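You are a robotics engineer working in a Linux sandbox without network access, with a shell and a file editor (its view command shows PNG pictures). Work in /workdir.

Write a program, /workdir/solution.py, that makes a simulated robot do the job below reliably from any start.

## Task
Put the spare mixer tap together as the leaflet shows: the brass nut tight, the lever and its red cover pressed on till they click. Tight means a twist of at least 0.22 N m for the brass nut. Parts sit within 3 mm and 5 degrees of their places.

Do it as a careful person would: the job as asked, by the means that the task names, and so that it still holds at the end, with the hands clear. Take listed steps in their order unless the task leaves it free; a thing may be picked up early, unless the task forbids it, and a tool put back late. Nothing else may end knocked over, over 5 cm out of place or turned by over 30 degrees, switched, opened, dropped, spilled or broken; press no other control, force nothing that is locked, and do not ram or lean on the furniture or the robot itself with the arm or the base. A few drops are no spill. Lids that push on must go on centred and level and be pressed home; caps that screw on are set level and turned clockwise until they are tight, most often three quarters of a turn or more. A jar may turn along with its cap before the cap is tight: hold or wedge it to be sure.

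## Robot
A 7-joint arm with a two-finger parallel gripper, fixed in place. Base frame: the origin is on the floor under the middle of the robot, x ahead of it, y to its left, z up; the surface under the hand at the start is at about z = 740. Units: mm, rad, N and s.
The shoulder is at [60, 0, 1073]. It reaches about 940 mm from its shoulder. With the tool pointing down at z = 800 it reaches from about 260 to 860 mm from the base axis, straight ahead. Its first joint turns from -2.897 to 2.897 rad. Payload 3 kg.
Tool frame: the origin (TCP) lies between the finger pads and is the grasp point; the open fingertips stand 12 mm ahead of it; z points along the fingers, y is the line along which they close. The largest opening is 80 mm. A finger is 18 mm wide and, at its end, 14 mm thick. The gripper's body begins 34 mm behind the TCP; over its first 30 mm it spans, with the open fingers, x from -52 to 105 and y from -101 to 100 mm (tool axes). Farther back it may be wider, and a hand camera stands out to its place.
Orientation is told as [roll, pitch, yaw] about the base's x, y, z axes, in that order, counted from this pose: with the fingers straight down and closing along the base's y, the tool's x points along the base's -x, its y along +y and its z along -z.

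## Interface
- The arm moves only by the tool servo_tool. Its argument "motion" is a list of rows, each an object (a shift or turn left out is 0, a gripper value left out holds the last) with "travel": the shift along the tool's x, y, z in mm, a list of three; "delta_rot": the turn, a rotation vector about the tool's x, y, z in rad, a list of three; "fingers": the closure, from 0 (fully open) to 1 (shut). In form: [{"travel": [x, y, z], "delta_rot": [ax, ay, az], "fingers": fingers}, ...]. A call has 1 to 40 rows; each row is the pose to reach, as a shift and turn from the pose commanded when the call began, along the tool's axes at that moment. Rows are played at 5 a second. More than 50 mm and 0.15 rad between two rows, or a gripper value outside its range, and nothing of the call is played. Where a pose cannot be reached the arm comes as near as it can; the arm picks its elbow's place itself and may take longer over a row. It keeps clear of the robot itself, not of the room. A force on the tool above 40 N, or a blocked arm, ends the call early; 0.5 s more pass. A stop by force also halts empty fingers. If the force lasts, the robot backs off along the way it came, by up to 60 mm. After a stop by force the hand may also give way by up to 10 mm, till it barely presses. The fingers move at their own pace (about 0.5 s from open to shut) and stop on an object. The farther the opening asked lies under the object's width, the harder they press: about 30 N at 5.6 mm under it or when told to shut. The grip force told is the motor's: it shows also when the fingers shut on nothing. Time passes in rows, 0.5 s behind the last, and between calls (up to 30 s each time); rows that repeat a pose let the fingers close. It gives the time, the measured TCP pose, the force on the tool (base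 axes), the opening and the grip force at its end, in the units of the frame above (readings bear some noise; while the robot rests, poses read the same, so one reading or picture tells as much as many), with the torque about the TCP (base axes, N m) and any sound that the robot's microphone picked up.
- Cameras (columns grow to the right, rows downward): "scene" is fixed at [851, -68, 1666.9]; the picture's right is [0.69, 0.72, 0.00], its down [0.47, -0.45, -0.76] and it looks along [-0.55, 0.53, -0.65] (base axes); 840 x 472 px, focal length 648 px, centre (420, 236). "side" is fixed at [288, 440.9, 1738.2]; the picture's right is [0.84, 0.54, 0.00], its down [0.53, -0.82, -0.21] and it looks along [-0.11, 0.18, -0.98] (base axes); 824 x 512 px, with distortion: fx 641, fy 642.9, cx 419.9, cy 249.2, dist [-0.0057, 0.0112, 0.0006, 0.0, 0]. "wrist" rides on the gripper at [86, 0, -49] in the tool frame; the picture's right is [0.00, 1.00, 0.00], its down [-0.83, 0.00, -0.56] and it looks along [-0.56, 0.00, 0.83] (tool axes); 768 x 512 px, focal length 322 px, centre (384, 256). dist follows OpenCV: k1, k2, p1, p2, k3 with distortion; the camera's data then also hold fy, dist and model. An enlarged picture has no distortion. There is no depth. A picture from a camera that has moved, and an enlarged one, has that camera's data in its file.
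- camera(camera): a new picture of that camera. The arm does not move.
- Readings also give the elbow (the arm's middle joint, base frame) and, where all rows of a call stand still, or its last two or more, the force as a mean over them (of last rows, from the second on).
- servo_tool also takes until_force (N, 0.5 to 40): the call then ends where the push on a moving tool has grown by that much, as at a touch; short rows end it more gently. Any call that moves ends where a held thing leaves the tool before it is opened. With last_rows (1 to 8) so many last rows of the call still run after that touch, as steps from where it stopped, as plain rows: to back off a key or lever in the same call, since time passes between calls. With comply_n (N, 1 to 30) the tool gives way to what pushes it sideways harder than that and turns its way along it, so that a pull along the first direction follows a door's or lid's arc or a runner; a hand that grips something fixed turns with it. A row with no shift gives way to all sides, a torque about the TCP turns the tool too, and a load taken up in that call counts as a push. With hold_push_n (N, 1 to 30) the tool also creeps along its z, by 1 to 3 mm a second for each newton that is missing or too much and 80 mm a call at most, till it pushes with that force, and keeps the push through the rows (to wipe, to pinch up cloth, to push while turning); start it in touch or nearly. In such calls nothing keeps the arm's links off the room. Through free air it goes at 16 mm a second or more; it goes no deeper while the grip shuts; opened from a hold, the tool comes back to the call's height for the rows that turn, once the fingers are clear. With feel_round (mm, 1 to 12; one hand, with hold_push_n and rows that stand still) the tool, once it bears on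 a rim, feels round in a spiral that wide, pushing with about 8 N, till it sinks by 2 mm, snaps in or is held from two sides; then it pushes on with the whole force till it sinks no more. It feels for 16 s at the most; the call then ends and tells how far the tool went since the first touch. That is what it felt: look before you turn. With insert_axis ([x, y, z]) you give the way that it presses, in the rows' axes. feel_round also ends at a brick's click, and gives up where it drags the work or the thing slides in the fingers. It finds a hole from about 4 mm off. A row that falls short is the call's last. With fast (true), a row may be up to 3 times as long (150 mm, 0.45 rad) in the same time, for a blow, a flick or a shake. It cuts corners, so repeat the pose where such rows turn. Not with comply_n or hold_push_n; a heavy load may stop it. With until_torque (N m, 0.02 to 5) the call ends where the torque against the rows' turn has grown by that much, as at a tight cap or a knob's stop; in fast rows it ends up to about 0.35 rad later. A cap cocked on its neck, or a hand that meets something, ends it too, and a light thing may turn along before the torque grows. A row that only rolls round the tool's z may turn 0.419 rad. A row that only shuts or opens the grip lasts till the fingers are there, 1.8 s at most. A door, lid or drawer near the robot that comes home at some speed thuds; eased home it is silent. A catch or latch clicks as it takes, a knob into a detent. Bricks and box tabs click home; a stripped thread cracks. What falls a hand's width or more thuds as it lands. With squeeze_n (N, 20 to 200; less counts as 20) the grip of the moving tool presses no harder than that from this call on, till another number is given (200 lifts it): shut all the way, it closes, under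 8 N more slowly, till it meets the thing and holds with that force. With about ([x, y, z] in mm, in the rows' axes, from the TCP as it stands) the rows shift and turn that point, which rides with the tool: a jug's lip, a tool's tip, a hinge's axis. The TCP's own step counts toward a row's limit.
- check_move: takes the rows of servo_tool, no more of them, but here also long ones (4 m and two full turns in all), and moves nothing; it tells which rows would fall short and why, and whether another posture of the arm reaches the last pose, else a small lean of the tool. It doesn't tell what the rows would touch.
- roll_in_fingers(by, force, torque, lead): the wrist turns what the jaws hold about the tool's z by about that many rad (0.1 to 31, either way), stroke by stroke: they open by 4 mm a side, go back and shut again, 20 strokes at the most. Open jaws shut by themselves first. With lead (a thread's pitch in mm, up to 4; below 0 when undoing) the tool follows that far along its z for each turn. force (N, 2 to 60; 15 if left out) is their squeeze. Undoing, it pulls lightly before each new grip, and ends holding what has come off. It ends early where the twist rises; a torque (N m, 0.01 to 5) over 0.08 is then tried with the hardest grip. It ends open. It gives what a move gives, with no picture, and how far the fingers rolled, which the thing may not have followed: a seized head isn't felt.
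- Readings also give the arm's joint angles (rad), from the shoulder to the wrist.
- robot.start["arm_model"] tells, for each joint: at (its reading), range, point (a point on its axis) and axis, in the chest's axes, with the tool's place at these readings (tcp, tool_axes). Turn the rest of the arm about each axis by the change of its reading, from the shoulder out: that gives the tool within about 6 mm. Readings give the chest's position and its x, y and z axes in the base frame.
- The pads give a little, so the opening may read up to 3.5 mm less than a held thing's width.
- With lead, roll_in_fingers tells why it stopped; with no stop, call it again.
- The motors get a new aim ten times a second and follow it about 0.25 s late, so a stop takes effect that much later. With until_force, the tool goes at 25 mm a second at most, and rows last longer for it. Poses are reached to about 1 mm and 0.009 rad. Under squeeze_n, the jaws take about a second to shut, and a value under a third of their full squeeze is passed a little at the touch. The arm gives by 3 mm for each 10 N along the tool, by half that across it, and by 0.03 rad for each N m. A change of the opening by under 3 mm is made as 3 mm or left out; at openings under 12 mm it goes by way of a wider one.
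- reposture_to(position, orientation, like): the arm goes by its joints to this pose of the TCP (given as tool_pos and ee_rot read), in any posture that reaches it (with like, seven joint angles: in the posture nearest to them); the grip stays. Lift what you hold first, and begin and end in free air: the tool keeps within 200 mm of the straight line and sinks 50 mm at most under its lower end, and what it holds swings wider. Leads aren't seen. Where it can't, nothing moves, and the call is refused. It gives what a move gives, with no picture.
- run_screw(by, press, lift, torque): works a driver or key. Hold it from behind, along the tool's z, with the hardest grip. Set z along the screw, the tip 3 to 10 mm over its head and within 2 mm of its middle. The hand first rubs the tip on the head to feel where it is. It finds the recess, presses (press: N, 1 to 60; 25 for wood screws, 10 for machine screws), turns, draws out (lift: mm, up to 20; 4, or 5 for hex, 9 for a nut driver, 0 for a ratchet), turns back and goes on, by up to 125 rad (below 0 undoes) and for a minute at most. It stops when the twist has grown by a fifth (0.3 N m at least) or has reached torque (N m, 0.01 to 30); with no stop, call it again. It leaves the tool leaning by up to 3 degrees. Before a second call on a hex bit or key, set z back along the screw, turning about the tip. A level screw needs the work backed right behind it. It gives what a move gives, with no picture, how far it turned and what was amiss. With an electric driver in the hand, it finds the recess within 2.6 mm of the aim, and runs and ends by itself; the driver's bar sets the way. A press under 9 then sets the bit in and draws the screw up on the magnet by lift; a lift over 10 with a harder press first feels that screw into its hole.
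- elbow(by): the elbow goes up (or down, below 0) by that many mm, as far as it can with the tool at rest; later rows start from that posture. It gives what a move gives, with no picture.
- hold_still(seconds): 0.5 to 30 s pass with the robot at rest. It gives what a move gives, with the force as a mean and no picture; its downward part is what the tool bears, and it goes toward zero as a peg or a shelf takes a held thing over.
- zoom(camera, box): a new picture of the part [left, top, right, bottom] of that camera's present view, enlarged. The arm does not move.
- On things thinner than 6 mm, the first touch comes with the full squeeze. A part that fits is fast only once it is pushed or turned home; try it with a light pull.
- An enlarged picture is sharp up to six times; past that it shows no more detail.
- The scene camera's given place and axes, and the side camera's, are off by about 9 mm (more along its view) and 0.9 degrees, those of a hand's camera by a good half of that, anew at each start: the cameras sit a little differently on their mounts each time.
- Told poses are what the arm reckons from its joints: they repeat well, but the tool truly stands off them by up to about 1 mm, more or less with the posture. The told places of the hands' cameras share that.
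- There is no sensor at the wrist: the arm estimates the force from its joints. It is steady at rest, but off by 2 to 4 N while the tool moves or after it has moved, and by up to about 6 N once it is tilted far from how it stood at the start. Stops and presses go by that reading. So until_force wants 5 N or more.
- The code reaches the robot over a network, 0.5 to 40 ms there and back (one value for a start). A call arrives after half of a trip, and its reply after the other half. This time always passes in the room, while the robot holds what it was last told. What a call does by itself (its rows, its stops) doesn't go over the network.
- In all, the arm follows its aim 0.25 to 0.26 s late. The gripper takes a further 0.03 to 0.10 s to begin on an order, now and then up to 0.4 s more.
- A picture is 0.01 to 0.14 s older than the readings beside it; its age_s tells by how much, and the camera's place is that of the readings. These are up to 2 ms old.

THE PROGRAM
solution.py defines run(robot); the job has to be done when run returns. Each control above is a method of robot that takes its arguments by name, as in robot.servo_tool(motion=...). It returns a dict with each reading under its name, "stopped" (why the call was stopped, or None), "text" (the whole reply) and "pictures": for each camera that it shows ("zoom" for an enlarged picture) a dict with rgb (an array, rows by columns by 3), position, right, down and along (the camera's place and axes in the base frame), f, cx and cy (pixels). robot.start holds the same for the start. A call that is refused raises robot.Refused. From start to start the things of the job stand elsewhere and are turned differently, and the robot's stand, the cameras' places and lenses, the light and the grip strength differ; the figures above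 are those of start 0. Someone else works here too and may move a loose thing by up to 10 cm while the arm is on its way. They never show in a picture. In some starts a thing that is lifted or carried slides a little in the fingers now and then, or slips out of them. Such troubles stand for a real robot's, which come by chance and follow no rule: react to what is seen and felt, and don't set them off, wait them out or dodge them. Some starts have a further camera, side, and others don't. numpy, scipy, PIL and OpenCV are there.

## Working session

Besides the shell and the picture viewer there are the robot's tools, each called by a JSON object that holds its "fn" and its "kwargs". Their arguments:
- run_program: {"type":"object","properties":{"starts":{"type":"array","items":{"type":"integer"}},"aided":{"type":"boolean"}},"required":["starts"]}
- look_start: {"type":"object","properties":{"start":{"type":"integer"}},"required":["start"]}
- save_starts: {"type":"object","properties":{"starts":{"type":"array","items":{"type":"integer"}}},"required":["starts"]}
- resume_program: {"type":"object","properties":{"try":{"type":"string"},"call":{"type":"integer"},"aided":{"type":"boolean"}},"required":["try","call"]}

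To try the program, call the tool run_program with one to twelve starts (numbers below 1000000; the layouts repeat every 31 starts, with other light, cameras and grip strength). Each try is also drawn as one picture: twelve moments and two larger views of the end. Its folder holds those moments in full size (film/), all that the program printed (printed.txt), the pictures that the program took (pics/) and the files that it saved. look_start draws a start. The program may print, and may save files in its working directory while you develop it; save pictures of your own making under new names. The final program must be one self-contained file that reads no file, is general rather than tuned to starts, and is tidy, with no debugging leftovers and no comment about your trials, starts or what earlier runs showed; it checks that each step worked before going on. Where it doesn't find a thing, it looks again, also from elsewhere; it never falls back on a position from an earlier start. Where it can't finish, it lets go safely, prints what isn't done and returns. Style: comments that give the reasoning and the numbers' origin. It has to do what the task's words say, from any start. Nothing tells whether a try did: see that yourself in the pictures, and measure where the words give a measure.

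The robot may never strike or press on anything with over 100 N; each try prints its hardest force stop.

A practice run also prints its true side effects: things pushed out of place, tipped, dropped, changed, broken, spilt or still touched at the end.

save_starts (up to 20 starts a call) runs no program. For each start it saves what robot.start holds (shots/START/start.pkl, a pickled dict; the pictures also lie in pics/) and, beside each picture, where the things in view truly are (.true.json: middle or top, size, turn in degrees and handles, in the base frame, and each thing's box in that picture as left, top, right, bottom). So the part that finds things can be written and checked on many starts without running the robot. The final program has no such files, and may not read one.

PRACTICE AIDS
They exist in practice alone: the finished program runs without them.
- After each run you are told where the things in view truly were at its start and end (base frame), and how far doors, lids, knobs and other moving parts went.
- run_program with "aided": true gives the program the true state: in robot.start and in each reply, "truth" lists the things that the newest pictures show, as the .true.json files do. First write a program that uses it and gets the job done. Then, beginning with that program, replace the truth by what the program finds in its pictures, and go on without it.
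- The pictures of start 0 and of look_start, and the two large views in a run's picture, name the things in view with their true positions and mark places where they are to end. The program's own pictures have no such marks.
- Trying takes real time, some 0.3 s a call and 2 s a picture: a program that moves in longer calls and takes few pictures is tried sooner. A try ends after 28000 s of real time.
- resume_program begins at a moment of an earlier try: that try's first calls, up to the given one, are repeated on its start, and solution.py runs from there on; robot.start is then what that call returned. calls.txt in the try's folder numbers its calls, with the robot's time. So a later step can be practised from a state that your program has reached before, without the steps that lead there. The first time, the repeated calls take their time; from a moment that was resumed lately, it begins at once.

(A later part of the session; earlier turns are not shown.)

```bash
cd /workdir && cat src/g_plan.py
```

```text
# ---------------------------------------------------------------------------------------------- planning

HOVER = 60.0        # the hand takes its last look from this far back along its axis
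# The gripper's body within the span that the task gives: a slim housing and the cameras across it. The wrist
# behind it was measured with the scene camera.
HOUSING = (Block((-33, -101, -160), (33, 101, -34), 'white'), Block((-52, -21, -105), (105, 21, -34), 'black'))
WRIST = Turned([(0, -260), (66, -260), (66, -150), (47, -150), (47, -100), (0, -100)], 'white')
HAND = np.vstack([solid.skin(10)[0] for solid in HOUSING] + [WRIST.skin(14)[0]])
# The forearm's end round the wrist joint, with x along the arm. It is 116 thick and bulges out to the left.
FOREARM = np.vstack([rod((x, -65, z), (x, 135, z), 58, 'white').skin(16)[0] for x, z in ((0, 0), (-70, 20))])

# `tool` is the tool's pose in the part's frame; `opening` is how far the fingers stand open before they shut.
# A `rough` grasp only fetches the part out of a tight place, and the part may turn as the fingers shut.
Grasp = namedtuple('Grasp', 'tool width opening rough', defaults=(False,))
# Spout and lever swivel on the tap, and are pinched by their far ends to turn them.
PINCHES = {'spout': Grasp(Pose(fingers_down(np.pi), (-160, 0, 84)), 19.6, 80),
           'lever': Grasp(Pose(fingers_down(np.pi), (-84, 0, 36)), 17.8, 80)}


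def swung(pose, angle):
    """The poses on the way as a thing turns about its own axis."""
    return [pose @ Pose(turn(Z * a)) for a in np.linspace(0, angle, 16)]


@functools.lru_cache(None)
def finger_points(opening):
    return np.vstack([block.skin(4)[0] for block in finger_blocks(opening)])


def hand_points(tool):
    """Points on hand and forearm. The wrist joint's axis stands square to both, so it tilts as the tool leans aside."""
    wrist, out, _, dip = wrist_of(tool)
    left, across = np.cross(Z, out), np.cross(np.cos(dip) * out - np.sin(dip) * Z, tool.axis)
    tilt = turn_onto(left, across * np.sign(across @ left) + 0.05 * left)
    return np.vstack([tool(HAND), Pose(tilt @ turn(Z * heading(out)), wrist)(FOREARM)])


def hand_clears(relief, tool, grasp, margin):
    """Whether the hand can come to the tool pose along its axis and shut there, with a margin to the sides."""
    least = 0.2 + 2 * min(angle_between(tool.axis, -Z), 0.4)        # a leaning hand comes down less exactly
    if relief.gap(tool(finger_points(grasp.width)), 2) < least:
        return False
    for back in (0, 12, 30, HOVER):
        pose = tool.shifted(-back * tool.axis)
        if relief.gap(pose(finger_points(grasp.opening)), 1 + margin // 3) < least:
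            return False
        if relief.gap(hand_points(pose), margin) < 3:
            return False
    return True


def in_reach(tool):
    return reachable(tool) and reachable(tool.shifted(-HOVER * tool.axis))


def fits_hand(shape, grasp):
    """Whether the part itself leaves room for fingers and body."""
    fingers = finger_points(grasp.width + 6)
    if any(shape.holds(grasp.tool(fingers + shift)).any() for shift in (Z * 0.5, Z * -8, X * 1.5, X * -1.5)):
        return False
    return min(block.distance(grasp.tool.inv()(shape.points)).min() for block in HOUSING) > 3


def usable(part, ranked, relief, least):
    """Of (cost, grasp) pairs, those that the arm can do, the cheapest first.

    Little room adds to the cost, and so does a likeness to a grasp that has failed.
    """
    queue = [(cost, k, False) for k, (cost, _) in enumerate(ranked)]
    heapq.heapify(queue)
    while queue:
        cost, k, checked = heapq.heappop(queue)
        grasp = ranked[k][1]
        tool = part.pose @ grasp.tool
        if checked:
            yield grasp
        elif hand_clears(relief, tool, grasp, least) and in_reach(tool) and fits_hand(part.shape, grasp):
            cost += sum(more for margin, more in ((8, 1.0), (18, 0.3)) if not hand_clears(relief, tool, grasp, margin))
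            cost += 1.5 * sum(np.linalg.norm(f.t - tool.t) < 25 and np.linalg.norm(turn_of(f.R @ tool.R.T)) < 0.5
                              for f in part.failed)
            heapq.heappush(queue, (cost, k, True))


def openings(width):
    """(cost, opening): 8 mm of play for each finger, or 4 where room is short."""
    return (0, min(80, width + 16)), (0.35, width + 8)


def at_tap(part, grasp, tap, height):
    """The tool pose that has the part upright over the tap, with its bottom at a height."""
    if part.round:
        R = fingers_down(bearing(tap.t)) @ grasp.tool.R.T
        return Pose(turn_onto(R[:, 2], Z) @ R, tap.t + Z * height) @ grasp.tool
    return tap.shifted(Z * height) @ grasp.tool


def mounting_grasps(part, relief, tap):
    """Grasps from straight above the part, with which it can go on the tap."""
    if part.pose.tilt > 0.55:
        return
    hold, ranked = part.recipe.holds[0], []
    for yaw, (rank, height), (extra, opening) in itertools.product(
            np.arange(-24, 24) * np.pi / 24, enumerate(part.recipe.heights), openings(hold.width)):
        R = fingers_down(yaw)
        grasp = Grasp(Pose(R, Z * height + hold.offset * R[:, 1]), hold.width, opening)
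        cost = extra + 0.4 * rank + 0.06 * abs(swing_of(part.pose @ grasp.tool))
        if not part.round:
            # The fingers close across the pipe or handle, and that had best point away from the camera.
            cost += 2.5 * abs(np.sin(yaw)) + 0.25 * (np.cos(yaw) > 0)
            if abs(np.sin(yaw)) > 0.8 or not reachable(at_tap(part, grasp, tap, part.recipe.over)):
                continue
        ranked.append((cost, grasp))
    yield from usable(part, ranked, relief, 8)


def any_grasps(part):
    """(cost, grasp) for all grasps across one of the part's holds, with the tool leaning by up to 0.92 rad."""
    ranked = []
    for rank, hold in enumerate(part.recipe.holds):
        frame = turn_onto(Z, hold.axis)
        for yaw, pitch in itertools.product(np.arange(-24, 24) * np.pi / 24, repeat=2):
            R = frame @ fingers_down(yaw) @ turn(Y * pitch)
            lean = np.arccos(np.clip(-part.pose.R[2] @ R[:, 2], -1, 1))
            if lean > 0.92 or (hold.flat and abs(R[1, 1]) < 0.9):
                continue
            if not any(reachable(part.pose @ Pose(R, hold.middle + end * hold.axis))
                       for end in (-hold.half, hold.half + 8)):
                continue
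            # A pad spans 9 to each side and from -7 to 12 along the finger. A slanting axis runs out at its corner.
            # One across the fingers lies deeper, unless the thing is so thin that they would meet the bench.
            way = hold.axis @ R
            through = np.array([np.clip(12 * way[0] * np.sign(way[2]), -5, 5) * (abs(way[2]) > 0.3),
                                -hold.offset, 9 - (4 if hold.width > 19 else 1.5) * way[0] ** 2])
            line = np.arange(-20, 20.1, 0.5)
            on_pad = line[(abs(through + np.outer(line, way) - (0, through[1], 2.5)) < (8.5, 1, 9)).all(1)]
            for along in np.arange(-hold.half - 4, hold.half + 4, 1 + hold.half // 15):
                touch = 0.5 * (abs(along + on_pad) < hold.half).sum()
                if touch >= min(7, 0.9 * hold.half):
                    place = hold.middle + along * hold.axis - R @ through
                    cost = lean + 0.2 * rank + 0.05 * max(0, 14 - touch) + 0.004 * abs(along - 4)
                    ranked += [(cost + extra, Grasp(Pose(R, place), hold.width, opening))
                               for extra, opening in openings(hold.width)]
    return ranked


def rough_grasps(part):
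    """(cost, grasp) for grasps from all sides with the fingers level, by the part's middle or its upper wall."""
    points, ranked = part.pose(part.shape.points), []
    hub = part.pose(part.hub)
    middle, bottom, top = hub.mean(0), points[:, 2].min(), hub[:, 2].max()
    for yaw, lean, height in itertools.product(np.arange(-24, 24) * np.pi / 24, np.arange(-6, 7) * 0.15,
                                               {middle[2], max(middle[2], top - 9)}):
        R = fingers_down(yaw) @ turn(Y * lean)
        tool = Pose(R, (*middle[:2], height)) @ Pose(t=Z * -2.5)        # the pad's middle is 2.5 past the TCP
        tool.t[2] = max(tool.t[2], bottom + 1.8 + 12 * np.cos(lean) + 9 * abs(np.sin(lean)))
        x, y, z = tool.inv()(points).T
        passed, padded = y[(abs(x) < 12) & (z < 14)], y[(abs(x) < 8) & (abs(z - 2.5) < 9)]
        if len(padded) and 0.9 * np.ptp(passed) < np.ptp(padded) and np.ptp(passed) < 70:
            tool = part.pose.inv() @ tool @ Pose(t=Y * (passed.min() + passed.max()) / 2)
            skew = abs(np.sin(2 * angle_between(tool.R[:, 1], Z)))      # 0 across or along the part's axis
            ranked += [(0.5 + abs(lean) + skew + extra, Grasp(tool, np.ptp(passed), opening))
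                       for extra, opening in openings(np.ptp(passed))]
    return ranked


def free_spots(relief, near, tap):
    """Bare places on the bench within easy reach, the roomiest and nearest first."""
    spots = np.array([SHOULDER * [1, 1, 0] + level(bearing(tap.t) + angle) * radius + Z * TABLE
                      for angle in np.arange(-0.8, 0.6, 0.05) for radius in range(340, 660, 20)])
    spots = spots[(relief.room(spots) > 55) & (tap.inv()(spots)[:, 1] > Chart.CORNER[1])]
    cost = 0.15 * np.linalg.norm(spots - near, axis=1) - np.minimum(relief.room(spots), 130)
    chosen = []
    for spot in spots[np.argsort(cost)]:
        if all(np.linalg.norm(spot - c) > 55 for c in chosen):
            chosen.append(spot)
    return chosen[:14]


def set_upon(part, grasp, R, spot):
    """The pose with these axes that has the part's middle over a spot, as low as part, fingers and hand allow."""
    lowest = min((points @ R[2]).min() - gap for points, gap in (
        (part.shape.points, 0), (grasp.tool(finger_points(grasp.opening)), 1.1), (grasp.tool(HAND), 7)))
    return Pose(R, spot - R @ part.shape.middle * [1, 1, 0] - Z * lowest)


def places(part, grasp, R, spots, turns, relief):
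    """Poses in which the held part can be set down: R is turned by a spot's bearing and by one of `turns`."""
    for spot, yaw in itertools.product(spots, turns):
        pose = set_upon(part, grasp, turn(Z * (bearing(spot) + yaw)) @ R, spot)
        tool = pose @ grasp.tool
        if relief.room(pose(part.shape.points)).min() > 28 and hand_clears(relief, tool, grasp, 18) and in_reach(tool):
            yield pose


def plan_move(part, relief, later, tap, detour=True):
    """A move that gets a part nearer to being fit for mounting, as (grasp, pose to set it down in), or None.

    `later` is the relief as it will be when the part is needed. So near the bench the hand can tilt a part by
    some 1.4 rad, so one that lies upside down is first laid on its side. A part that can't be turned over where
    it lies takes a detour: it is carried into the open and laid so that the hand can lean in the arm's plane.
    """
    ranked, spots = any_grasps(part), free_spots(later, part.pose.t, tap)
    top, tipped = part.top(part.pose), part.tipped(part.pose)
    moved = copy.copy(part)
    landing = part.hub if tipped > 2.1 else part.shape.points       # stood on its handle, the lever may fall back

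    def options(axes, fall, most):
        """Usable grasps, each with the part's axes(grasp) when it is let go at most `fall` over the bench."""
        def gentle(grasp):
            return set_upon(part, grasp, axes(grasp), np.zeros(3))(landing)[:, 2].min() < fall

        steep = [(cost + 0.02 * np.ptp(part.shape.points[::9] @ axes(g)[2]), g)
                 for cost, g in ranked if axes(g)[2] @ g.tool.axis < -0.45]
        return [(g, axes(g)) for g in itertools.islice(filter(gentle, usable(part, steep, relief, 3)), most)]

    def ways(axes, fall):
        return ((grasp, pose) for grasp, R in options(axes, fall, 16)
                for pose in places(part, grasp, R, spots, TURNS - bearing(part.pose.t), later))

    # Let go at a tilt of over 1.8, a low part falls back. So the turn counts for more than a small drop.
    for fall, angle in itertools.product((12, 22, 32), (1.6, 1.48)) if tipped > 2.1 else []:
        for way in ways(lambda g: turn(unit(np.cross(Z, part.pose.R @ g.tool.axis)) * angle) @ part.pose.R, fall):
            return way
    # Set down short of upright, but well short of toppling, a part falls the rest of the way by itself.
    for short in np.arange(0, min(tipped, 0.7 * part.topples) + 0.001, 0.15) if tipped <= 2.1 else []:
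        R = turn(unit(np.cross(top, Z)) * (tipped - short)) @ part.pose.R
        for grasp, pose in ways(lambda g: R, 3.5 + 6 * short):
            moved.pose = part.settled(pose)
            if next(mounting_grasps(moved, later, tap), None):
                return grasp, pose
    if not detour or tipped < 0.5:
        return None
    lying = options(lambda g: part.pose.R, 3.5, 30)
    outward = np.array([0, 0.2, -0.2]) - heading(top if tipped <= 2.1 else part.pose.R[:, 1])
    for spot in [s for s in spots if np.linalg.norm(s[:2]) < 590][:6]:
        laid = ((g, pose) for g, R in lying for pose in places(part, g, R, [spot], outward, later))
        for grasp, moved.pose in itertools.islice(laid, 1):
            if plan_move(moved, later, later, tap, detour=False):
                return grasp, moved.pose
    return None


def plan_fetch(part, relief, later, tap):
    """A move that only gets a part out of a tight place into the open, as it lies; or None."""
    spots = free_spots(later, part.pose.t, tap)
    for grasp in itertools.islice(usable(part, any_grasps(part) + rough_grasps(part), relief, 3), 16):
        for pose in places(part, grasp, part.pose.R, spots, TURNS - bearing(part.pose.t), later):
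            return grasp._replace(rough=True), pose
    return None


def plan_step(bench, step, mount=True):
    """What to do next toward a step of the leaflet, as (part, grasp, pose to set it down in or None to mount it)."""
    tap = bench.tap
    stack = [(SHAPES[name], tap.shifted(Z * seat)) for name, seat in zip(LEAFLET, SEATS)]
    pipe = cKDTree(tap(SHAPES['spout'].points)[:, :2])
    loose = [p for p in bench.parts if not p.fitted and p.pose is not None]
    loose.sort(key=lambda p: pipe.query(p.pose.t[:2])[0])       # of the two slip rings, the one under the pipe first
    part = next(p for p in loose if p.name == LEAFLET[step])

    def later(thing, without=()):
        """The obstacles once the tap is built up to this thing."""
        return bench.relief([thing, *without], stack[:LEAFLET.index(thing.name, step)])

    def move(thing, without=(), planner=plan_move):
        return planner(thing, bench.relief([thing, *without]), later(thing), tap)

    def over(thing):
        return [p for p in bench.parts if p.lies_over(thing)]

    def shift(thing, waiting):
        """Moves the thing or else, first, what lies over it or keeps the hand from it."""
        for other in over(thing):
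            if other.fitted or other in waiting:
                raise Stuck(f'the {thing.name} lies under the {other.name}')
            return shift(other, waiting + [thing])
        near = [(cKDTree(p.pose(p.shape.points)).query(thing.pose.t)[0], k) for k, p in enumerate(loose)]
        near = [loose[k] for distance, k in sorted(near) if distance < 160 and loose[k] not in waiting + [thing]]
        for planner in (plan_move, plan_fetch):
            plan = move(thing, [], planner)
            if plan:
                return (thing, *plan)
            if near and move(thing, near, planner):
                return shift(next((p for p in near if move(thing, [p], planner)), near[0]), waiting + [thing])
        raise Stuck(f'the hand finds no way to take the {thing.name}')

    others = [p for p in loose if p is not part]
    for other in others:
        # On their way down the rings sweep 30 round the post, and above a height of 60 the fingers sweep 65.
        points = tap.inv()(other.pose(other.shape.points))
        if (np.linalg.norm(points[:, :2], axis=1) < np.where(points[:, 2] > 60, 70, 36)).any():
            return shift(other, [])
    grasp = next(mounting_grasps(part, bench.relief([part]), tap), None)
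    if grasp is None or over(part) or not mount:
        return shift(part, [])
    # What the growing tap would keep the hand from goes aside while the spout isn't on yet.
    for other in others if part.name == 'spout' else []:
        gone = [p for p in loose if LEAFLET.index(p.name, step) < LEAFLET.index(other.name, step)]
        if not next(mounting_grasps(other, later(other, gone), tap), None) and move(other):
            return shift(other, [])
    return part, grasp, None


def plan_swing(bench, step):
    """A move that gets the step's part out from under the tap's spout, with the pose to swing the spout to first."""
    spout, pinch = bench.spout, PINCHES['spout']
    home, relief = spout.pose, bench.relief([spout])
    pipe = spout.shape.points[spout.shape.points[:, 0] < -40]
    for angle in (0.6, -0.6, 1.0, -1.0) if spout.fitted else ():
        way = swung(home, angle)
        if all(in_reach(p @ pinch.tool) and hand_clears(relief, p @ pinch.tool, pinch, 8) and relief.gap(p(pipe), 4) > 4
               for p in way):
            spout.pose = way[-1]
            try:
                return spout.pose, plan_step(bench, step, mount=False)
            except Stuck:
                continue
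            finally:
                spout.pose = home
    return None
```

```bash
cd /workdir && cat src/h_job.py
```

```text
# ----------------------------------------------------------------------------------------------- the job

TOUCH = 6.0         # the force reading is off by up to 4 N while the arm moves
# Where the hand camera stands for a survey: bearing from the tap's, distance from the shoulder and, to see the
# bench's near edge, a swing to the side.
SURVEYS = (((0.49, 520), (0.35, 350), (0, 350), (0, 560), (-0.35, 350), (-0.49, 520)),
           ((0.62, 380), (0.25, 600), (0.4, 270, -1.5), (0, 270), (-0.4, 270, 1.5), (-0.25, 600), (-0.66, 380)))
DROPPED = 3         # the first three rings fall the last of their way; the spout drives them home
CLICKING = ('lever', 'red cover')
FASTENED = ('brass nut',) + CLICKING
# How far askew spout and lever may stay. These angles move their middles by 1.5 mm, half of what the task allows.
SLACK = {'spout': 0.02, 'lever': 0.04}


class Job:
    def __init__(self, robot):
        self.robot, self.arm = robot, Arm(robot)
        self.bench = None
        self.step = 0
        self.part = self.grasp = self.held = None       # what the hand carries; `held` is its pose in the tool frame
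        self.unseen = []        # the parts that the last search didn't find
        self.pending = None     # the step's part once it has left the hand, and whether it was mounted or lost

    @property
    def seat(self):
        """Where the present step's part belongs."""
        return self.bench.tap.shifted(Z * SEATS[self.step])

    # Looking

    def overlook(self, towards, radius, swing=0.0):
        """Stands the hand 340 over the bench, which is above everything on it. The camera is 86 before the TCP."""
        outward = level(min(towards, LEFTMOST - 0.15))
        self.travel(hand_pose(SHOULDER * X + outward * (radius + 86) + Z * (TABLE + 340), swing), 80)

    def survey_pictures(self, towards, stands):
        pictures = []
        for angle, *stand in stands[::1 if wrap(bearing(self.arm.tool.t) - towards) > 0 else -1]:
            self.overlook(towards + angle, *stand)
            pictures.append(self.arm.picture((106, 0, 661, 370)))       # the box leaves out the fingers
        return pictures

    def examine(self, part, guess):
        """Tells from two sides how a part lies that may have fallen."""
        middle, views = guess(part.shape.middle), []
        radius = np.clip(np.linalg.norm((middle - SHOULDER)[:2]) - 170, 270, 600)
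        for side in (-130, 130):
            self.overlook(bearing(middle) + side / radius, radius, -np.sign(side) * (radius == 270))
            views.append(self.arm.look_at(guess(part.shape.points), 25))
        self.bench.tell_way_up(part, guess, views)

    def find_tap(self):
        """Finds the tap's body, the hand camera's true place and then the parts."""
        arm, scene = self.arm, self.robot.start['pictures']['scene']
        arm.leave_mast()
        guesses = post_candidates([View(scene, bench_colour([scene]))], (0, 0), 900)[:2]
        for towards in [bearing(g) for g in guesses] + [bearing(arm.tool.t) + angle for angle in (-0.6, 0.6)]:
            pictures = self.survey_pictures(towards, SURVEYS[0])
            arm.bench = bench_colour(pictures)
            views = [View(p, arm.bench, MOUNT) for p in pictures]
            for post in post_candidates(views, SHOULDER + level(towards) * 600, 350)[:2]:
                if self.measure_tap(post):
                    return self.take_stock(pictures)
        raise Trouble("the tap's body wasn't found")

    def measure_tap(self, post):
        arm = self.arm
        for swings, opening in (((-1.6, 0, 1.6), 56), ((2.6, 0.8, -1.0), 40)):
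            views = []
            for swing in swings:
                self.travel(hand_pose(post + Z * 175, swing), 80)
                views.append(arm.look_at(post + np.vstack([ring(12) * 60, ring(12) * 22 + Z * POST_TOP]), 8))
            arm.grip(opening)
            fingers = arm.look((160, 310, 608, 512))
            mount, tap, quality = calibrate(views, fingers, standing(post, plate_yaw(views, post)))
            print('TAP', tap.t, tap.yaw, quality, (MOUNT.inv() @ mount).t)  #DBG
            if quality > 0.55:      # a true match finds 0.7 of the edges or more, a false one about 0.35
                arm.mount, self.bench = mount, Bench(tap)
                return True
        return False

    def search(self):
        """Surveys the bench afresh; if a part doesn't show, from a second set of places too."""
        pictures = []
        for part in self.bench.parts:
            part.lost, part.duds = part.lost or part.pose is None, []
        for stands in SURVEYS:
            pictures += self.survey_pictures(bearing(self.bench.tap.t), stands)
            self.take_stock(pictures)
            self.unseen = self.bench.missing()
            if not self.unseen:
                return

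    def take_stock(self, pictures):
        """Finds the parts in a survey. What may be a fallen part gets a closer look, and so do two more guesses."""
        views = [View(p, self.arm.bench, self.arm.mount) for p in pictures]
        for _ in range(3):
            guesses = [(p, p.pose) for p in self.bench.survey(views)
                       if p.lost and p.pose is not None and not self.bench.on_tap(p)]
            for part, guess in guesses:
                part.pose = None
                self.examine(part, guess)
                if part.pose is None:
                    part.duds.append(guess(part.shape.middle))
            if all(part.pose is not None for part, _ in guesses):
                return

    def look_again(self, part):
        """Measures a part from close by, just before it is taken."""
        view = self.arm.look_at(part.pose(part.shape.points), 15)
        tipped = part.pose.tilt > 0.06 or part.name == 'spout' or self.bench.on_tap(part)
        spread = [3, 3, 1.5, 0.05, 0.04, 0.04] if tipped else [4, 4, 0.4, 0, 0, 0.06 * (not part.round)]
        others = self.bench.things([part])
        pose, edges = fit([view], part.shape, part.pose, spread, turn(Z * part.pose.yaw), 10, others)
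        colours = colour_match([view], part.shape, pose, others)
        print('AGAIN', part.name, pose.t, pose.t - part.pose.t, turn_of(pose.R @ part.pose.R.T), round(edges, 2), colours)  #DBG
        # An upright part shows 0.8 of its colour or more. Chrome on its side mirrors mostly bench, and shows half.
        if not plain_match(edges, colours, 0.35 if part.pose.tilt > 0.5 else 0.7):
            part.pose = None
            raise Trouble(f"the {part.name} isn't where it was")
        moved, part.pose = apart(part.shape, pose, part.pose), pose
        self.bench.rest(part)
        if moved > 7:
            raise Trouble(f'the {part.name} lies {moved:.0f} mm from where it was')

    def look_in_hand(self):
        """Measures how the part sits in the fingers. It can slide along the pads and turn between them."""
        arm, part = self.arm, self.part
        guess = arm.tool @ self.held
        view = arm.look_at(guess(part.shape.points[part.shape.points[:, 0] > -90]), 12)
        sag = 0.06 if part.recipe.holds[0].offset else 0.008
        for spread, reach in (([1.5, 0.3, 1.2, sag, 0.05, 0.02], 6), ([5, 0.6, 5, 2 * sag, 0.2, 0.08], 15)):
            pose, edges = fit([view], part.shape, guess, spread, arm.tool.R, reach)
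            print('HELD', part.name, (pose.t - guess.t) @ arm.tool.R, turn_of(pose.R @ guess.R.T) @ arm.tool.R * 57.3, round(edges, 2))  #DBG
            if edges > 0.55:
                self.held = arm.tool.inv() @ pose
                return
        raise Trouble(f"the {part.name} doesn't show in the fingers as it should")

    def look_on_tap(self, part, from_here):
        """Looks for the step's part on the tap and notes its pose, or None. True if it sits in its seat."""
        arm, tap, seat, others = self.arm, self.bench.tap, self.seat, self.bench.things([part])
        highest = max(part.recipe.entry, SEATS[self.step])
        both = np.vstack([pose(part.shape.points) for pose in (seat, tap.shifted(Z * (highest + 3)))])

        def match(views, guess, spread, reach):
            pose, edges = fit(views, part.shape, guess, spread + [0.06 * (not part.round)], tap.R, reach, others)
            colours = colour_match(views, part.shape, pose, others)
            print('SEAT', part.name, len(views), pose.t - seat.t, turn_of(pose.R @ seat.R.T) * 57.3, round(edges, 2), colours)  #DBG
            sunk = pose.t[2] < seat.t[2] - 2.2        # then the edges are those of the part below
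            return (edges if plain_match(edges, colours) and not sunk else 0), pose

        def seated(views, guesses, spread, reach):
            quality, pose = max((match(views, guess, spread, reach) for guess in guesses), key=lambda m: m[0])
            part.pose = pose if quality else None
            turned = 0 if part.round else abs(wrap(pose.yaw - seat.yaw))        # up to 0.15 it can be lined up
            return quality > 0 and pose.tilt < 0.07 and turned < 0.15 and np.linalg.norm(pose.t - seat.t) < 2.2

        # Straight sides match at any height. So where the hand felt it stop short, that guess competes.
        short = part.pose is not None and 2.5 < part.pose.t[2] - seat.t[2] < 12
        home = [seat] + [part.pose] * bool(short), [0.5, 0.5, 1.0, 0.015, 0.015], 4 if part.round else 8
        if from_here and seated([arm.look_at(seat(part.shape.points), 12)], *home):
            return True
        views = []
        for swing in (-0.9, 0.9):
            self.travel(hand_pose(tap.t + Z * (highest + 88), swing), 80)
            views.append(arm.look_at(both, 12))
        if seated(views, *home):
            return True
        on_the_way = [tap.shifted(Z * height) for height in np.arange(highest, SEATS[self.step], -7)]
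        if part.round:      # it may also hang askew on what should have guided it
            on_the_way += [Pose(turn(0.7 * way), tap.t + Z * (part.recipe.entry - 3)) for way in ring(8)]
        return part.pose is None and seated(views, on_the_way, [2.5, 2.5, 3.5, 0.12, 0.12], 10)

    # Moving

    def holding(self):
        """The pads give by up to 3.5 mm."""
        squeezing = self.arm.reply['gripper_force'] > 10
        return squeezing and max(2.0, self.grasp.width - 5) < self.arm.opening < self.grasp.width + 4

    def check_hold(self):
        if self.part is not None and not self.holding():
            raise Trouble(f'the {self.part.name} slipped in the fingers')

    def safe_height(self, goal):
        """The lowest height at which hand and load pass over everything on the way to a pose."""
        start = self.arm.tool
        if self.bench is None:
            return max(start.t[2], goal.t[2])
        points, lowest = np.vstack([finger_points(opening)[::3] for opening in (20, 80)]), TABLE
        if self.part is not None:
            points = np.vstack([points, self.held(self.part.shape.points[::3])])
        elif np.linalg.norm((goal.t - start.t)[:2]) > 30:
            lowest = TABLE + 130        # over any loose thing, also one that was moved unseen
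        relief = self.bench.relief([self.part] if self.part else [])
        flat = [p.at_height(0) for p in (start, goal)]
        return max(lowest, *(14 - relief.gap(np.vstack([p(points), hand_points(p)]), 14)
                             for p in flat[:1] + poses_between(*flat, 20, 0.12)))

    def cross(self, goal, opening):
        """Goes up, across and down to a pose in free air. True if the arm gets there."""
        arm, safe, corners = self.arm, self.safe_height(goal), []
        for end in (arm.tool, goal):
            # Far out the arm doesn't reach the height of the way's other end. Then the way slants.
            heights = np.arange(max(arm.tool.t[2], goal.t[2]), safe, -10)
            height = next((h for h in heights if reachable(end.at_height(h))), safe)
            corners += [end.at_height(height)] * int(height > end.t[2] + 1)
        arm.go(*corners, goal, stride=42 if self.part is None else 30, opening=opening)
        self.check_hold()
        if arm.stopped:
            raise Trouble('the hand met something on its way')
        there = np.linalg.norm(goal.t - arm.tool.t) < 8 and np.linalg.norm(turn_of(goal.R @ arm.tool.R.T)) < 0.04
        arm.raise_elbow(always=not there)
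        return there

    def travel(self, goal, opening=None):
        """A joint may come to its end on the way. Then the arm tries again, at last by way of an easy posture."""
        if self.cross(goal, opening) or self.cross(goal, opening):
            return
        self.cross(hand_pose(SHOULDER * X + level(bearing(goal.t)) * 520 + Z * (TABLE + 200), swing_of(goal)), opening)
        if not self.cross(goal, opening):
            raise Trouble("the arm doesn't get to where it has to")

    def approach(self, goal, stride=5.0, force=TOUCH):
        """Goes straight to a pose, slowly, till it is there or touches. Gives the way that is left.

        Joint friction now and then passes for a light touch, so a stop far from the pose counts only if it repeats.
        """
        left = np.inf
        while True:
            self.arm.go(goal, stride=stride, spin=0.05, until_force=force)
            self.check_hold()
            before, left = left, float(np.linalg.norm(goal.t - self.arm.tool.t))
            if force > TOUCH or left < 4.5 or before - left < 2.5:
                return left

    def take(self, part, grasp):
        arm = self.arm
        part.failed.append(part.pose @ grasp.tool)
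        self.travel(part.failed[-1] @ Pose(t=Z * -HOVER), grasp.opening)
        self.look_again(part)
        tool = part.pose @ grasp.tool
        arm.go(tool @ Pose(t=Z * -45), stride=8)
        self.grasp, amiss = grasp, 'met something on their way to'
        if self.approach(tool @ Pose(t=Z * -3)) < 3:
            arm.settle(tool, 0.6, until_force=TOUCH)
            for _ in range(2):
                if arm.stopped or arm.force[2] > 4:     # fingertips that rest on something would scrape as they shut
                    arm.shift(Z * 1.5)
                arm.grip(0, squeeze_n=60)       # under a limit the jaws shut slowly
                if not arm.stopped:
                    break
            if grasp.rough:
                self.grasp = grasp._replace(width=arm.opening)
            amiss = None if self.holding() else "didn't get hold of"
        if amiss:
            self.let_go()
            part.pose = part.pose if self.bench.on_tap(part) else None
            raise Trouble(f'the fingers {amiss} the {part.name}')
        self.part, self.held, part.failed = part, grasp.tool.inv(), []
        self.held.t[[0, 2]] = arm.tool.inv()(part.pose.t)[[0, 2]]       # the fingers centre it only along their line
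        arm.shift(Z * 16, stride=5, until_force=20)
        self.check_hold()
        if arm.stopped:
            self.let_go(part.pose)
            raise Trouble(f"the {part.name} doesn't come free")

    def let_go(self, pose=None):
        """Opens the fingers and draws the hand back along its axis; `pose` is where a held part is left."""
< truncated lines 273-291 >
...    self.arm.shift(Z * 1.5)         # takes the touch's force off, so that the fingertips don't scrape as they open
        # Unless it stands, or is the spout laid on its side, it may roll or topple and has to be looked for again.
        lies_still = part.name == 'spout' and abs(pose.tilt - np.pi / 2) < 0.25
        self.let_go(part.settled(pose) if part.tipped(pose) < 0.35 else pose if lies_still else None)

    def put_aside(self):
        """Empties the hand after some trouble. What is still between the fingers is set down on a bare place."""
        arm, part = self.arm, self.part
        if part is None:
            return
        if arm.opening > 2:
            relief = self.bench.relief([part])
            self.grasp = Grasp(self.held.inv(), arm.opening, min(80, arm.opening + 16))
            spots = free_spots(relief, arm.tool.t, self.bench.tap)
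            place = next(places(part, self.grasp, arm.tool.R @ self.held.R, spots, TURNS - bearing(arm.tool.t), relief),
                         None)
            try:
                if place is not None:
                    return self.set_down(place)
            except Trouble:
                pass
            if arm.opening > 2:
                arm.go(arm.tool.at_height(TABLE + 10), stride=5, until_force=TOUCH)
        if part.name == LEAFLET[self.step] and np.linalg.norm((arm.tool.t - self.bench.tap.t)[:2]) < 90:
            self.pending = part, False
        self.let_go()

    # Mounting

    def tool_for(self, height):
        """The tool pose that has the held part upright over the post, its bottom at this height."""
        pose = self.bench.tap.shifted(Z * height)
        if self.part.round:
            R = self.arm.tool.R @ self.held.R
            pose = Pose(turn_onto(R[:, 2], Z) @ R, pose.t)
        return pose @ self.held.inv()

    def height_of_part(self):
        return (self.arm.tool @ self.held).t[2] - self.bench.tap.t[2]

    def lower_on(self):
        """Lowers the held part on to the tap till it is home or as far as the hand can follow it."""
        arm, part, recipe = self.arm, self.part, self.part.recipe
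        self.travel(at_tap(part, self.grasp, self.bench.tap, recipe.over + 14))
        end, arm.clicked = max(recipe.release, SEATS[self.step] - 3), False
        # The finger inside the seal lands on the post's top about when the seal is on, so only a look will tell.
        entered = recipe.entry + (1.2 if recipe.holds[0].offset else -2.5)
        for attempt in range(4):
            self.look_in_hand()
            if angle_between(self.held.axis, -Z) > 0.25:
                raise Trouble(f'the {part.name} has turned in the fingers')
            arm.settle(self.tool_for(recipe.over + 5), 1.0)
            if recipe.entry < recipe.over:
                self.approach(self.tool_for(recipe.entry + 4))
            if self.height_of_part() < recipe.entry + 8:
                arm.settle(self.tool_for(recipe.entry + 3))
                self.approach(self.tool_for(max(end, recipe.entry - 7)), stride=1.5)
            if attempt > 1 and self.height_of_part() > entered:
                arm.play([arm.tool] * 2, hold_push_n=8, feel_round=2.5)
                self.check_hold()
            print('ENTRY', part.name, self.height_of_part(), arm.force)  #DBG
            if self.height_of_part() < entered:
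                # A part that rubs, or that meets a ring which hangs on the post, needs a firmer push.
                for force in (TOUCH, 15):
                    if self.height_of_part() > max(end, SEATS[self.step]) + (0 if force == TOUCH else 5.5) + 1:
                        self.approach(self.tool_for(end), stride=4 if force == TOUCH else 2, force=force)
                print('DOWN', part.name, self.height_of_part(), arm.force)  #DBG
                return
            arm.go(self.tool_for(recipe.over + 10), stride=4)
        raise Trouble(f"the {part.name} doesn't go on")

    def push_down(self, ring_pose):
        """Frees a ring that has cocked on the post: the fingers straddle the post and press the ring's high side."""
        post = self.bench.tap.t
        swing = wrap(2 * (heading(ring_pose.axis) + np.pi / 2 - bearing(post))) / 2
        above = hand_pose(post + Z * (POST_TOP + 20), swing)
        self.travel(above.shifted(Z * 15), 46)
        self.arm.settle(above, 0.6)
        self.approach(above.shifted(Z * -50), stride=3, force=10)       # till the hand's face is 4 over the post
        self.arm.go(above.shifted(Z * 40), stride=10)

    def centre_on_nut(self, height):
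        """Opens the fingers, turns them back and stands the hand true over the post."""
        arm = self.arm
        arm.grip(self.grasp.opening)
        arm.unwind()
        arm.raise_elbow()
        arm.settle(hand_pose(self.bench.tap.t + Z * (height + self.part.recipe.heights[0]), swing_of(arm.tool)), 0.6)

    def twist_nut(self):
        """One stroke with the hardest grip. Gives the twist that the nut held against it, in N m.

        Joint friction scatters the readings by 0.07 N m, so many are taken, the first with open fingers for a zero.
        The pads slip in jerks, and the nut keeps the twist of their peaks: hence the upper quartile.
        """
        arm = self.arm
        self.centre_on_nut(SEATS[self.step])
        zero = np.mean(arm.wind(8))
        arm.grip(0, squeeze_n=200)
        torques = arm.wind(20)
        twist = np.percentile(torques, 75) - zero
        arm.grip(self.grasp.opening)
        print('TWIST', twist, zero, torques)  #DBG
        print(f'The brass nut holds a twist of {twist:.2f} N m.')
        return twist

    def tighten(self):
        """Screws the nut down its three turns of 1.5 pitch, and proves the twist with some room over 0.22 N m."""
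        arm, rolled, stiff = self.arm, 0.0, False
        if np.linalg.norm(self.held.t[:2]) > 1.2:
            self.centre_on_nut(self.height_of_part())
        while rolled < 30 and not stiff:
            if rolled:
                self.centre_on_nut(SEATS[self.step] + max(0, 18 - rolled) * 1.5 / (2 * np.pi))
            arm.note(self.robot.roll_in_fingers(by=max(4, 18 - rolled), force=20, torque=0.3, lead=1.5))
            rolled += max(1, arm.reply['fingers rolled'])
            stiff = 'twist' in str(arm.stopped)
            if stiff and rolled < 10:       # it sits askew on the thread
                arm.note(self.robot.roll_in_fingers(by=-rolled - 3, force=20, lead=-1.5))
                self.centre_on_nut(self.height_of_part())
                self.let_go(arm.tool @ self.held)
                raise Trouble('the brass nut jams on its thread')
        # A weak grip slips at little over 0.3 N m; then the roll's stop at that twist stands as the proof.
        if not any(self.twist_nut() > 0.28 for _ in range(4)) and not stiff:
            self.let_go(self.seat)
            raise Stuck("the brass nut doesn't get tight")

    def swivel(self, part, goal):
        """Pinches spout or lever, which centres it between the fingers, and turns it on the tap to a pose."""
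        arm, pinch = self.arm, PINCHES[part.name]
        self.travel((part.pose @ pinch.tool).shifted(Z * HOVER), pinch.opening)
        if self.approach(part.pose @ pinch.tool) < 3:
            arm.grip(0, squeeze_n=20)
        pinched, angle = abs(arm.opening - pinch.width) < 4, wrap(goal.yaw - part.pose.yaw)
        if pinched and abs(angle) > SLACK[part.name]:
            if arm.play([pose @ pinch.tool for pose in swung(part.pose, angle)], until_force=20):
                arm.settle(goal @ pinch.tool, 0.6, until_force=20)
            part.pose = standing(goal.t, heading(goal.t - arm.tool.t))
            print('PINCH swing', angle, wrap(goal.yaw - part.pose.yaw), arm.force)  #DBG
        arm.grip(50 if pinched else 80)
        arm.shift(Z * HOVER, stride=15)
        print('PINCH', part.name, pinched)  #DBG
        if not pinched or abs(wrap(goal.yaw - part.pose.yaw)) > SLACK[part.name]:
            raise Trouble(f"the {part.name} doesn't swivel to its place")

    def line_up(self, part):
        """Pinches a spout or lever that stands askew into line. True if it had to."""
        askew = part.pose is None or abs(wrap(part.pose.yaw - self.seat.yaw)) > SLACK[part.name]
        part.pose = self.seat
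        if askew:
            self.swivel(part, self.seat)
        return askew

    def press_top(self, part):
        """Presses on a part with the shut fingertips, a little harder than the 30 N that a push fit may take."""
        arm, tap = self.arm, self.bench.tap
        top = part.shape.points[part.shape.points[:, 0] > -10, 2].max() + SEATS[self.step]
        over = hand_pose(tap.t + Z * (top + 12))
        self.travel(over.shifted(Z * 20), 0)
        arm.settle(over.shifted(Z * 8), 0.6)
        arm.go(over.shifted(Z * -22), stride=1.2, until_force=33)       # the arm gives 1 mm for about 2 N
        arm.go(over.shifted(Z * HOVER), stride=10)

    def mount(self):
        arm, part = self.arm, self.part
        self.lower_on()
        if part.name == 'brass nut':
            self.tighten()
        for force in (15, 21, 28) if part.name in CLICKING else ():
            if not arm.clicked:
                arm.shift(Z * -18, stride=1, until_force=force)
        self.let_go(self.bench.tap.shifted(Z * max(self.height_of_part(), SEATS[self.step])))
        self.pending = part, True

    # The steps

    def next_move(self):
        """The part to take, its grasp, and the pose to set it down in or None to mount it."""
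        bench, name = self.bench, LEAFLET[self.step]
        for part in bench.parts:
            if bench.on_tap(part) and not part.fitted:
                relief = bench.relief([part])
                grasp = next(mounting_grasps(part, relief, bench.tap), None)
                plan = (grasp, None) if grasp else plan_move(part, relief, relief, bench.tap)
                if plan is None:
                    raise Stuck(f"the {part.name} hangs on the tap where the fingers can't take it")
                return (part, *plan)
        if bench.missing() == self.unseen and name not in self.unseen:
            try:
                return plan_step(bench, self.step)
            except Stuck:
                pass                # things may have been moved since they were seen
        self.search()
        if name in self.unseen:
            raise Stuck(f"the {name} wasn't found")
        try:
            return plan_step(bench, self.step)
        except Stuck:
            swing = plan_swing(bench, self.step)
            if swing is None:
                raise
        self.swivel(bench.spout, swing[0])
        return swing[1]

    def clicked_home(self, part):
        """Sees to it that lever or cover has clicked. A weak grip can't push that hard, and a pinch may undo it."""
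        if part.name == 'lever':
            self.look_on_tap(part, False)
        if part.name == 'lever' and self.line_up(part) or not self.arm.clicked:
            self.press_top(part)
        if not self.arm.clicked:
            self.look_on_tap(part, False)       # so that it is taken afresh from where it is
        return self.arm.clicked

    def in_place(self, part, mounted):
        """Whether the step's part is in place, now that the hand has let it go on the tap or has lost it there."""
        if mounted and part.name in FASTENED:
            return part.name not in CLICKING or self.clicked_home(part)       # the nut's twist has told
        seated = self.look_on_tap(part, mounted)
        shown = part.pose
        if mounted and shown is None and part.recipe.entry - part.recipe.release > 20:
            seated = True       # the hand took it too far down its guide to come off, and it doesn't hang on the way
        elif mounted != (shown is not None):
            # It was only felt going on, or it is only seen there. It counts as on if it lies nowhere else.
            part.pose = None
            self.search()
            if part.pose is not None:
                return False
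            self.unseen.remove(part.name)
            part.pose, seated = shown, seated or mounted
        cocked = not seated and self.step < DROPPED and self.bench.on_tap(part) and part.pose.tilt < 0.35
        if cocked and 72 < part.pose.t[2] - TABLE < POST_TOP:
            self.push_down(part.pose)
            seated = self.look_on_tap(part, True)
            if part.pose is None:
                return True
        if seated and part.name == 'spout':
            self.line_up(part)
        if seated:
            return part.name not in FASTENED
        # A ring that hangs out of the fingers' reach is driven home by the spout.
        return self.step < DROPPED and part.pose is not None and part.pose.t[2] < TABLE + 76

    def do_step(self):
        """Works at the present step till its part is in place."""
        troubles, tap, spout = 0, self.bench.tap, self.bench.spout
        for _ in range(30):
            try:
                self.put_aside()
                if spout.fitted and abs(wrap(spout.pose.yaw - tap.yaw)) > SLACK['spout']:      # it was swung aside
                    self.swivel(spout, standing(spout.pose.t, tap.yaw))
                done = self.pending and self.in_place(*self.pending)
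                pending, self.pending = self.pending, None
                if done:
                    pending[0].fitted, pending[0].pose = True, self.seat
                    return
                part, grasp, place = self.next_move()
                print('=====', self.step, part.name, 'mount' if place is None else place.t, grasp.tool.t, grasp.opening)  #DBG
                self.take(part, grasp)
                if place is None:
                    self.mount()
                else:
                    self.set_down(place)
            except Trouble as trouble:
                print('TROUBLE', trouble)  #DBG
                troubles += 1
                if troubles == 12:
                    raise
                print(f'Trying again, as {trouble}.')
        raise Stuck(f"the {LEAFLET[self.step]} doesn't come to sit in its place")

    def stand_clear(self):
        """Leaves the hand empty, open and well over the bench."""
        try:
            self.put_aside()
            self.arm.shift(Z * max(0.0, TABLE + 340 - self.arm.tool.t[2]), stride=20)
        except (Trouble, self.robot.Refused) as trouble:
            print(f"The hand isn't clear: {trouble}.")


def run(robot):
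    job = Job(robot)
    try:
        job.find_tap()
        for job.step in range(len(LEAFLET)):
            job.do_step()
        print('The tap is put together: the brass nut is tight, and the lever and its cover have clicked.')
    except Exception as trouble:        # whatever the cause, the hand still has to let go safely
        if not isinstance(trouble, (Trouble, Stuck)): import traceback; print('Error', traceback.format_exc())  #DBG
        print(f'Stopped: {trouble}. Not done: {", ".join(LEAFLET[job.step:])}.')
    job.stand_clear()
```

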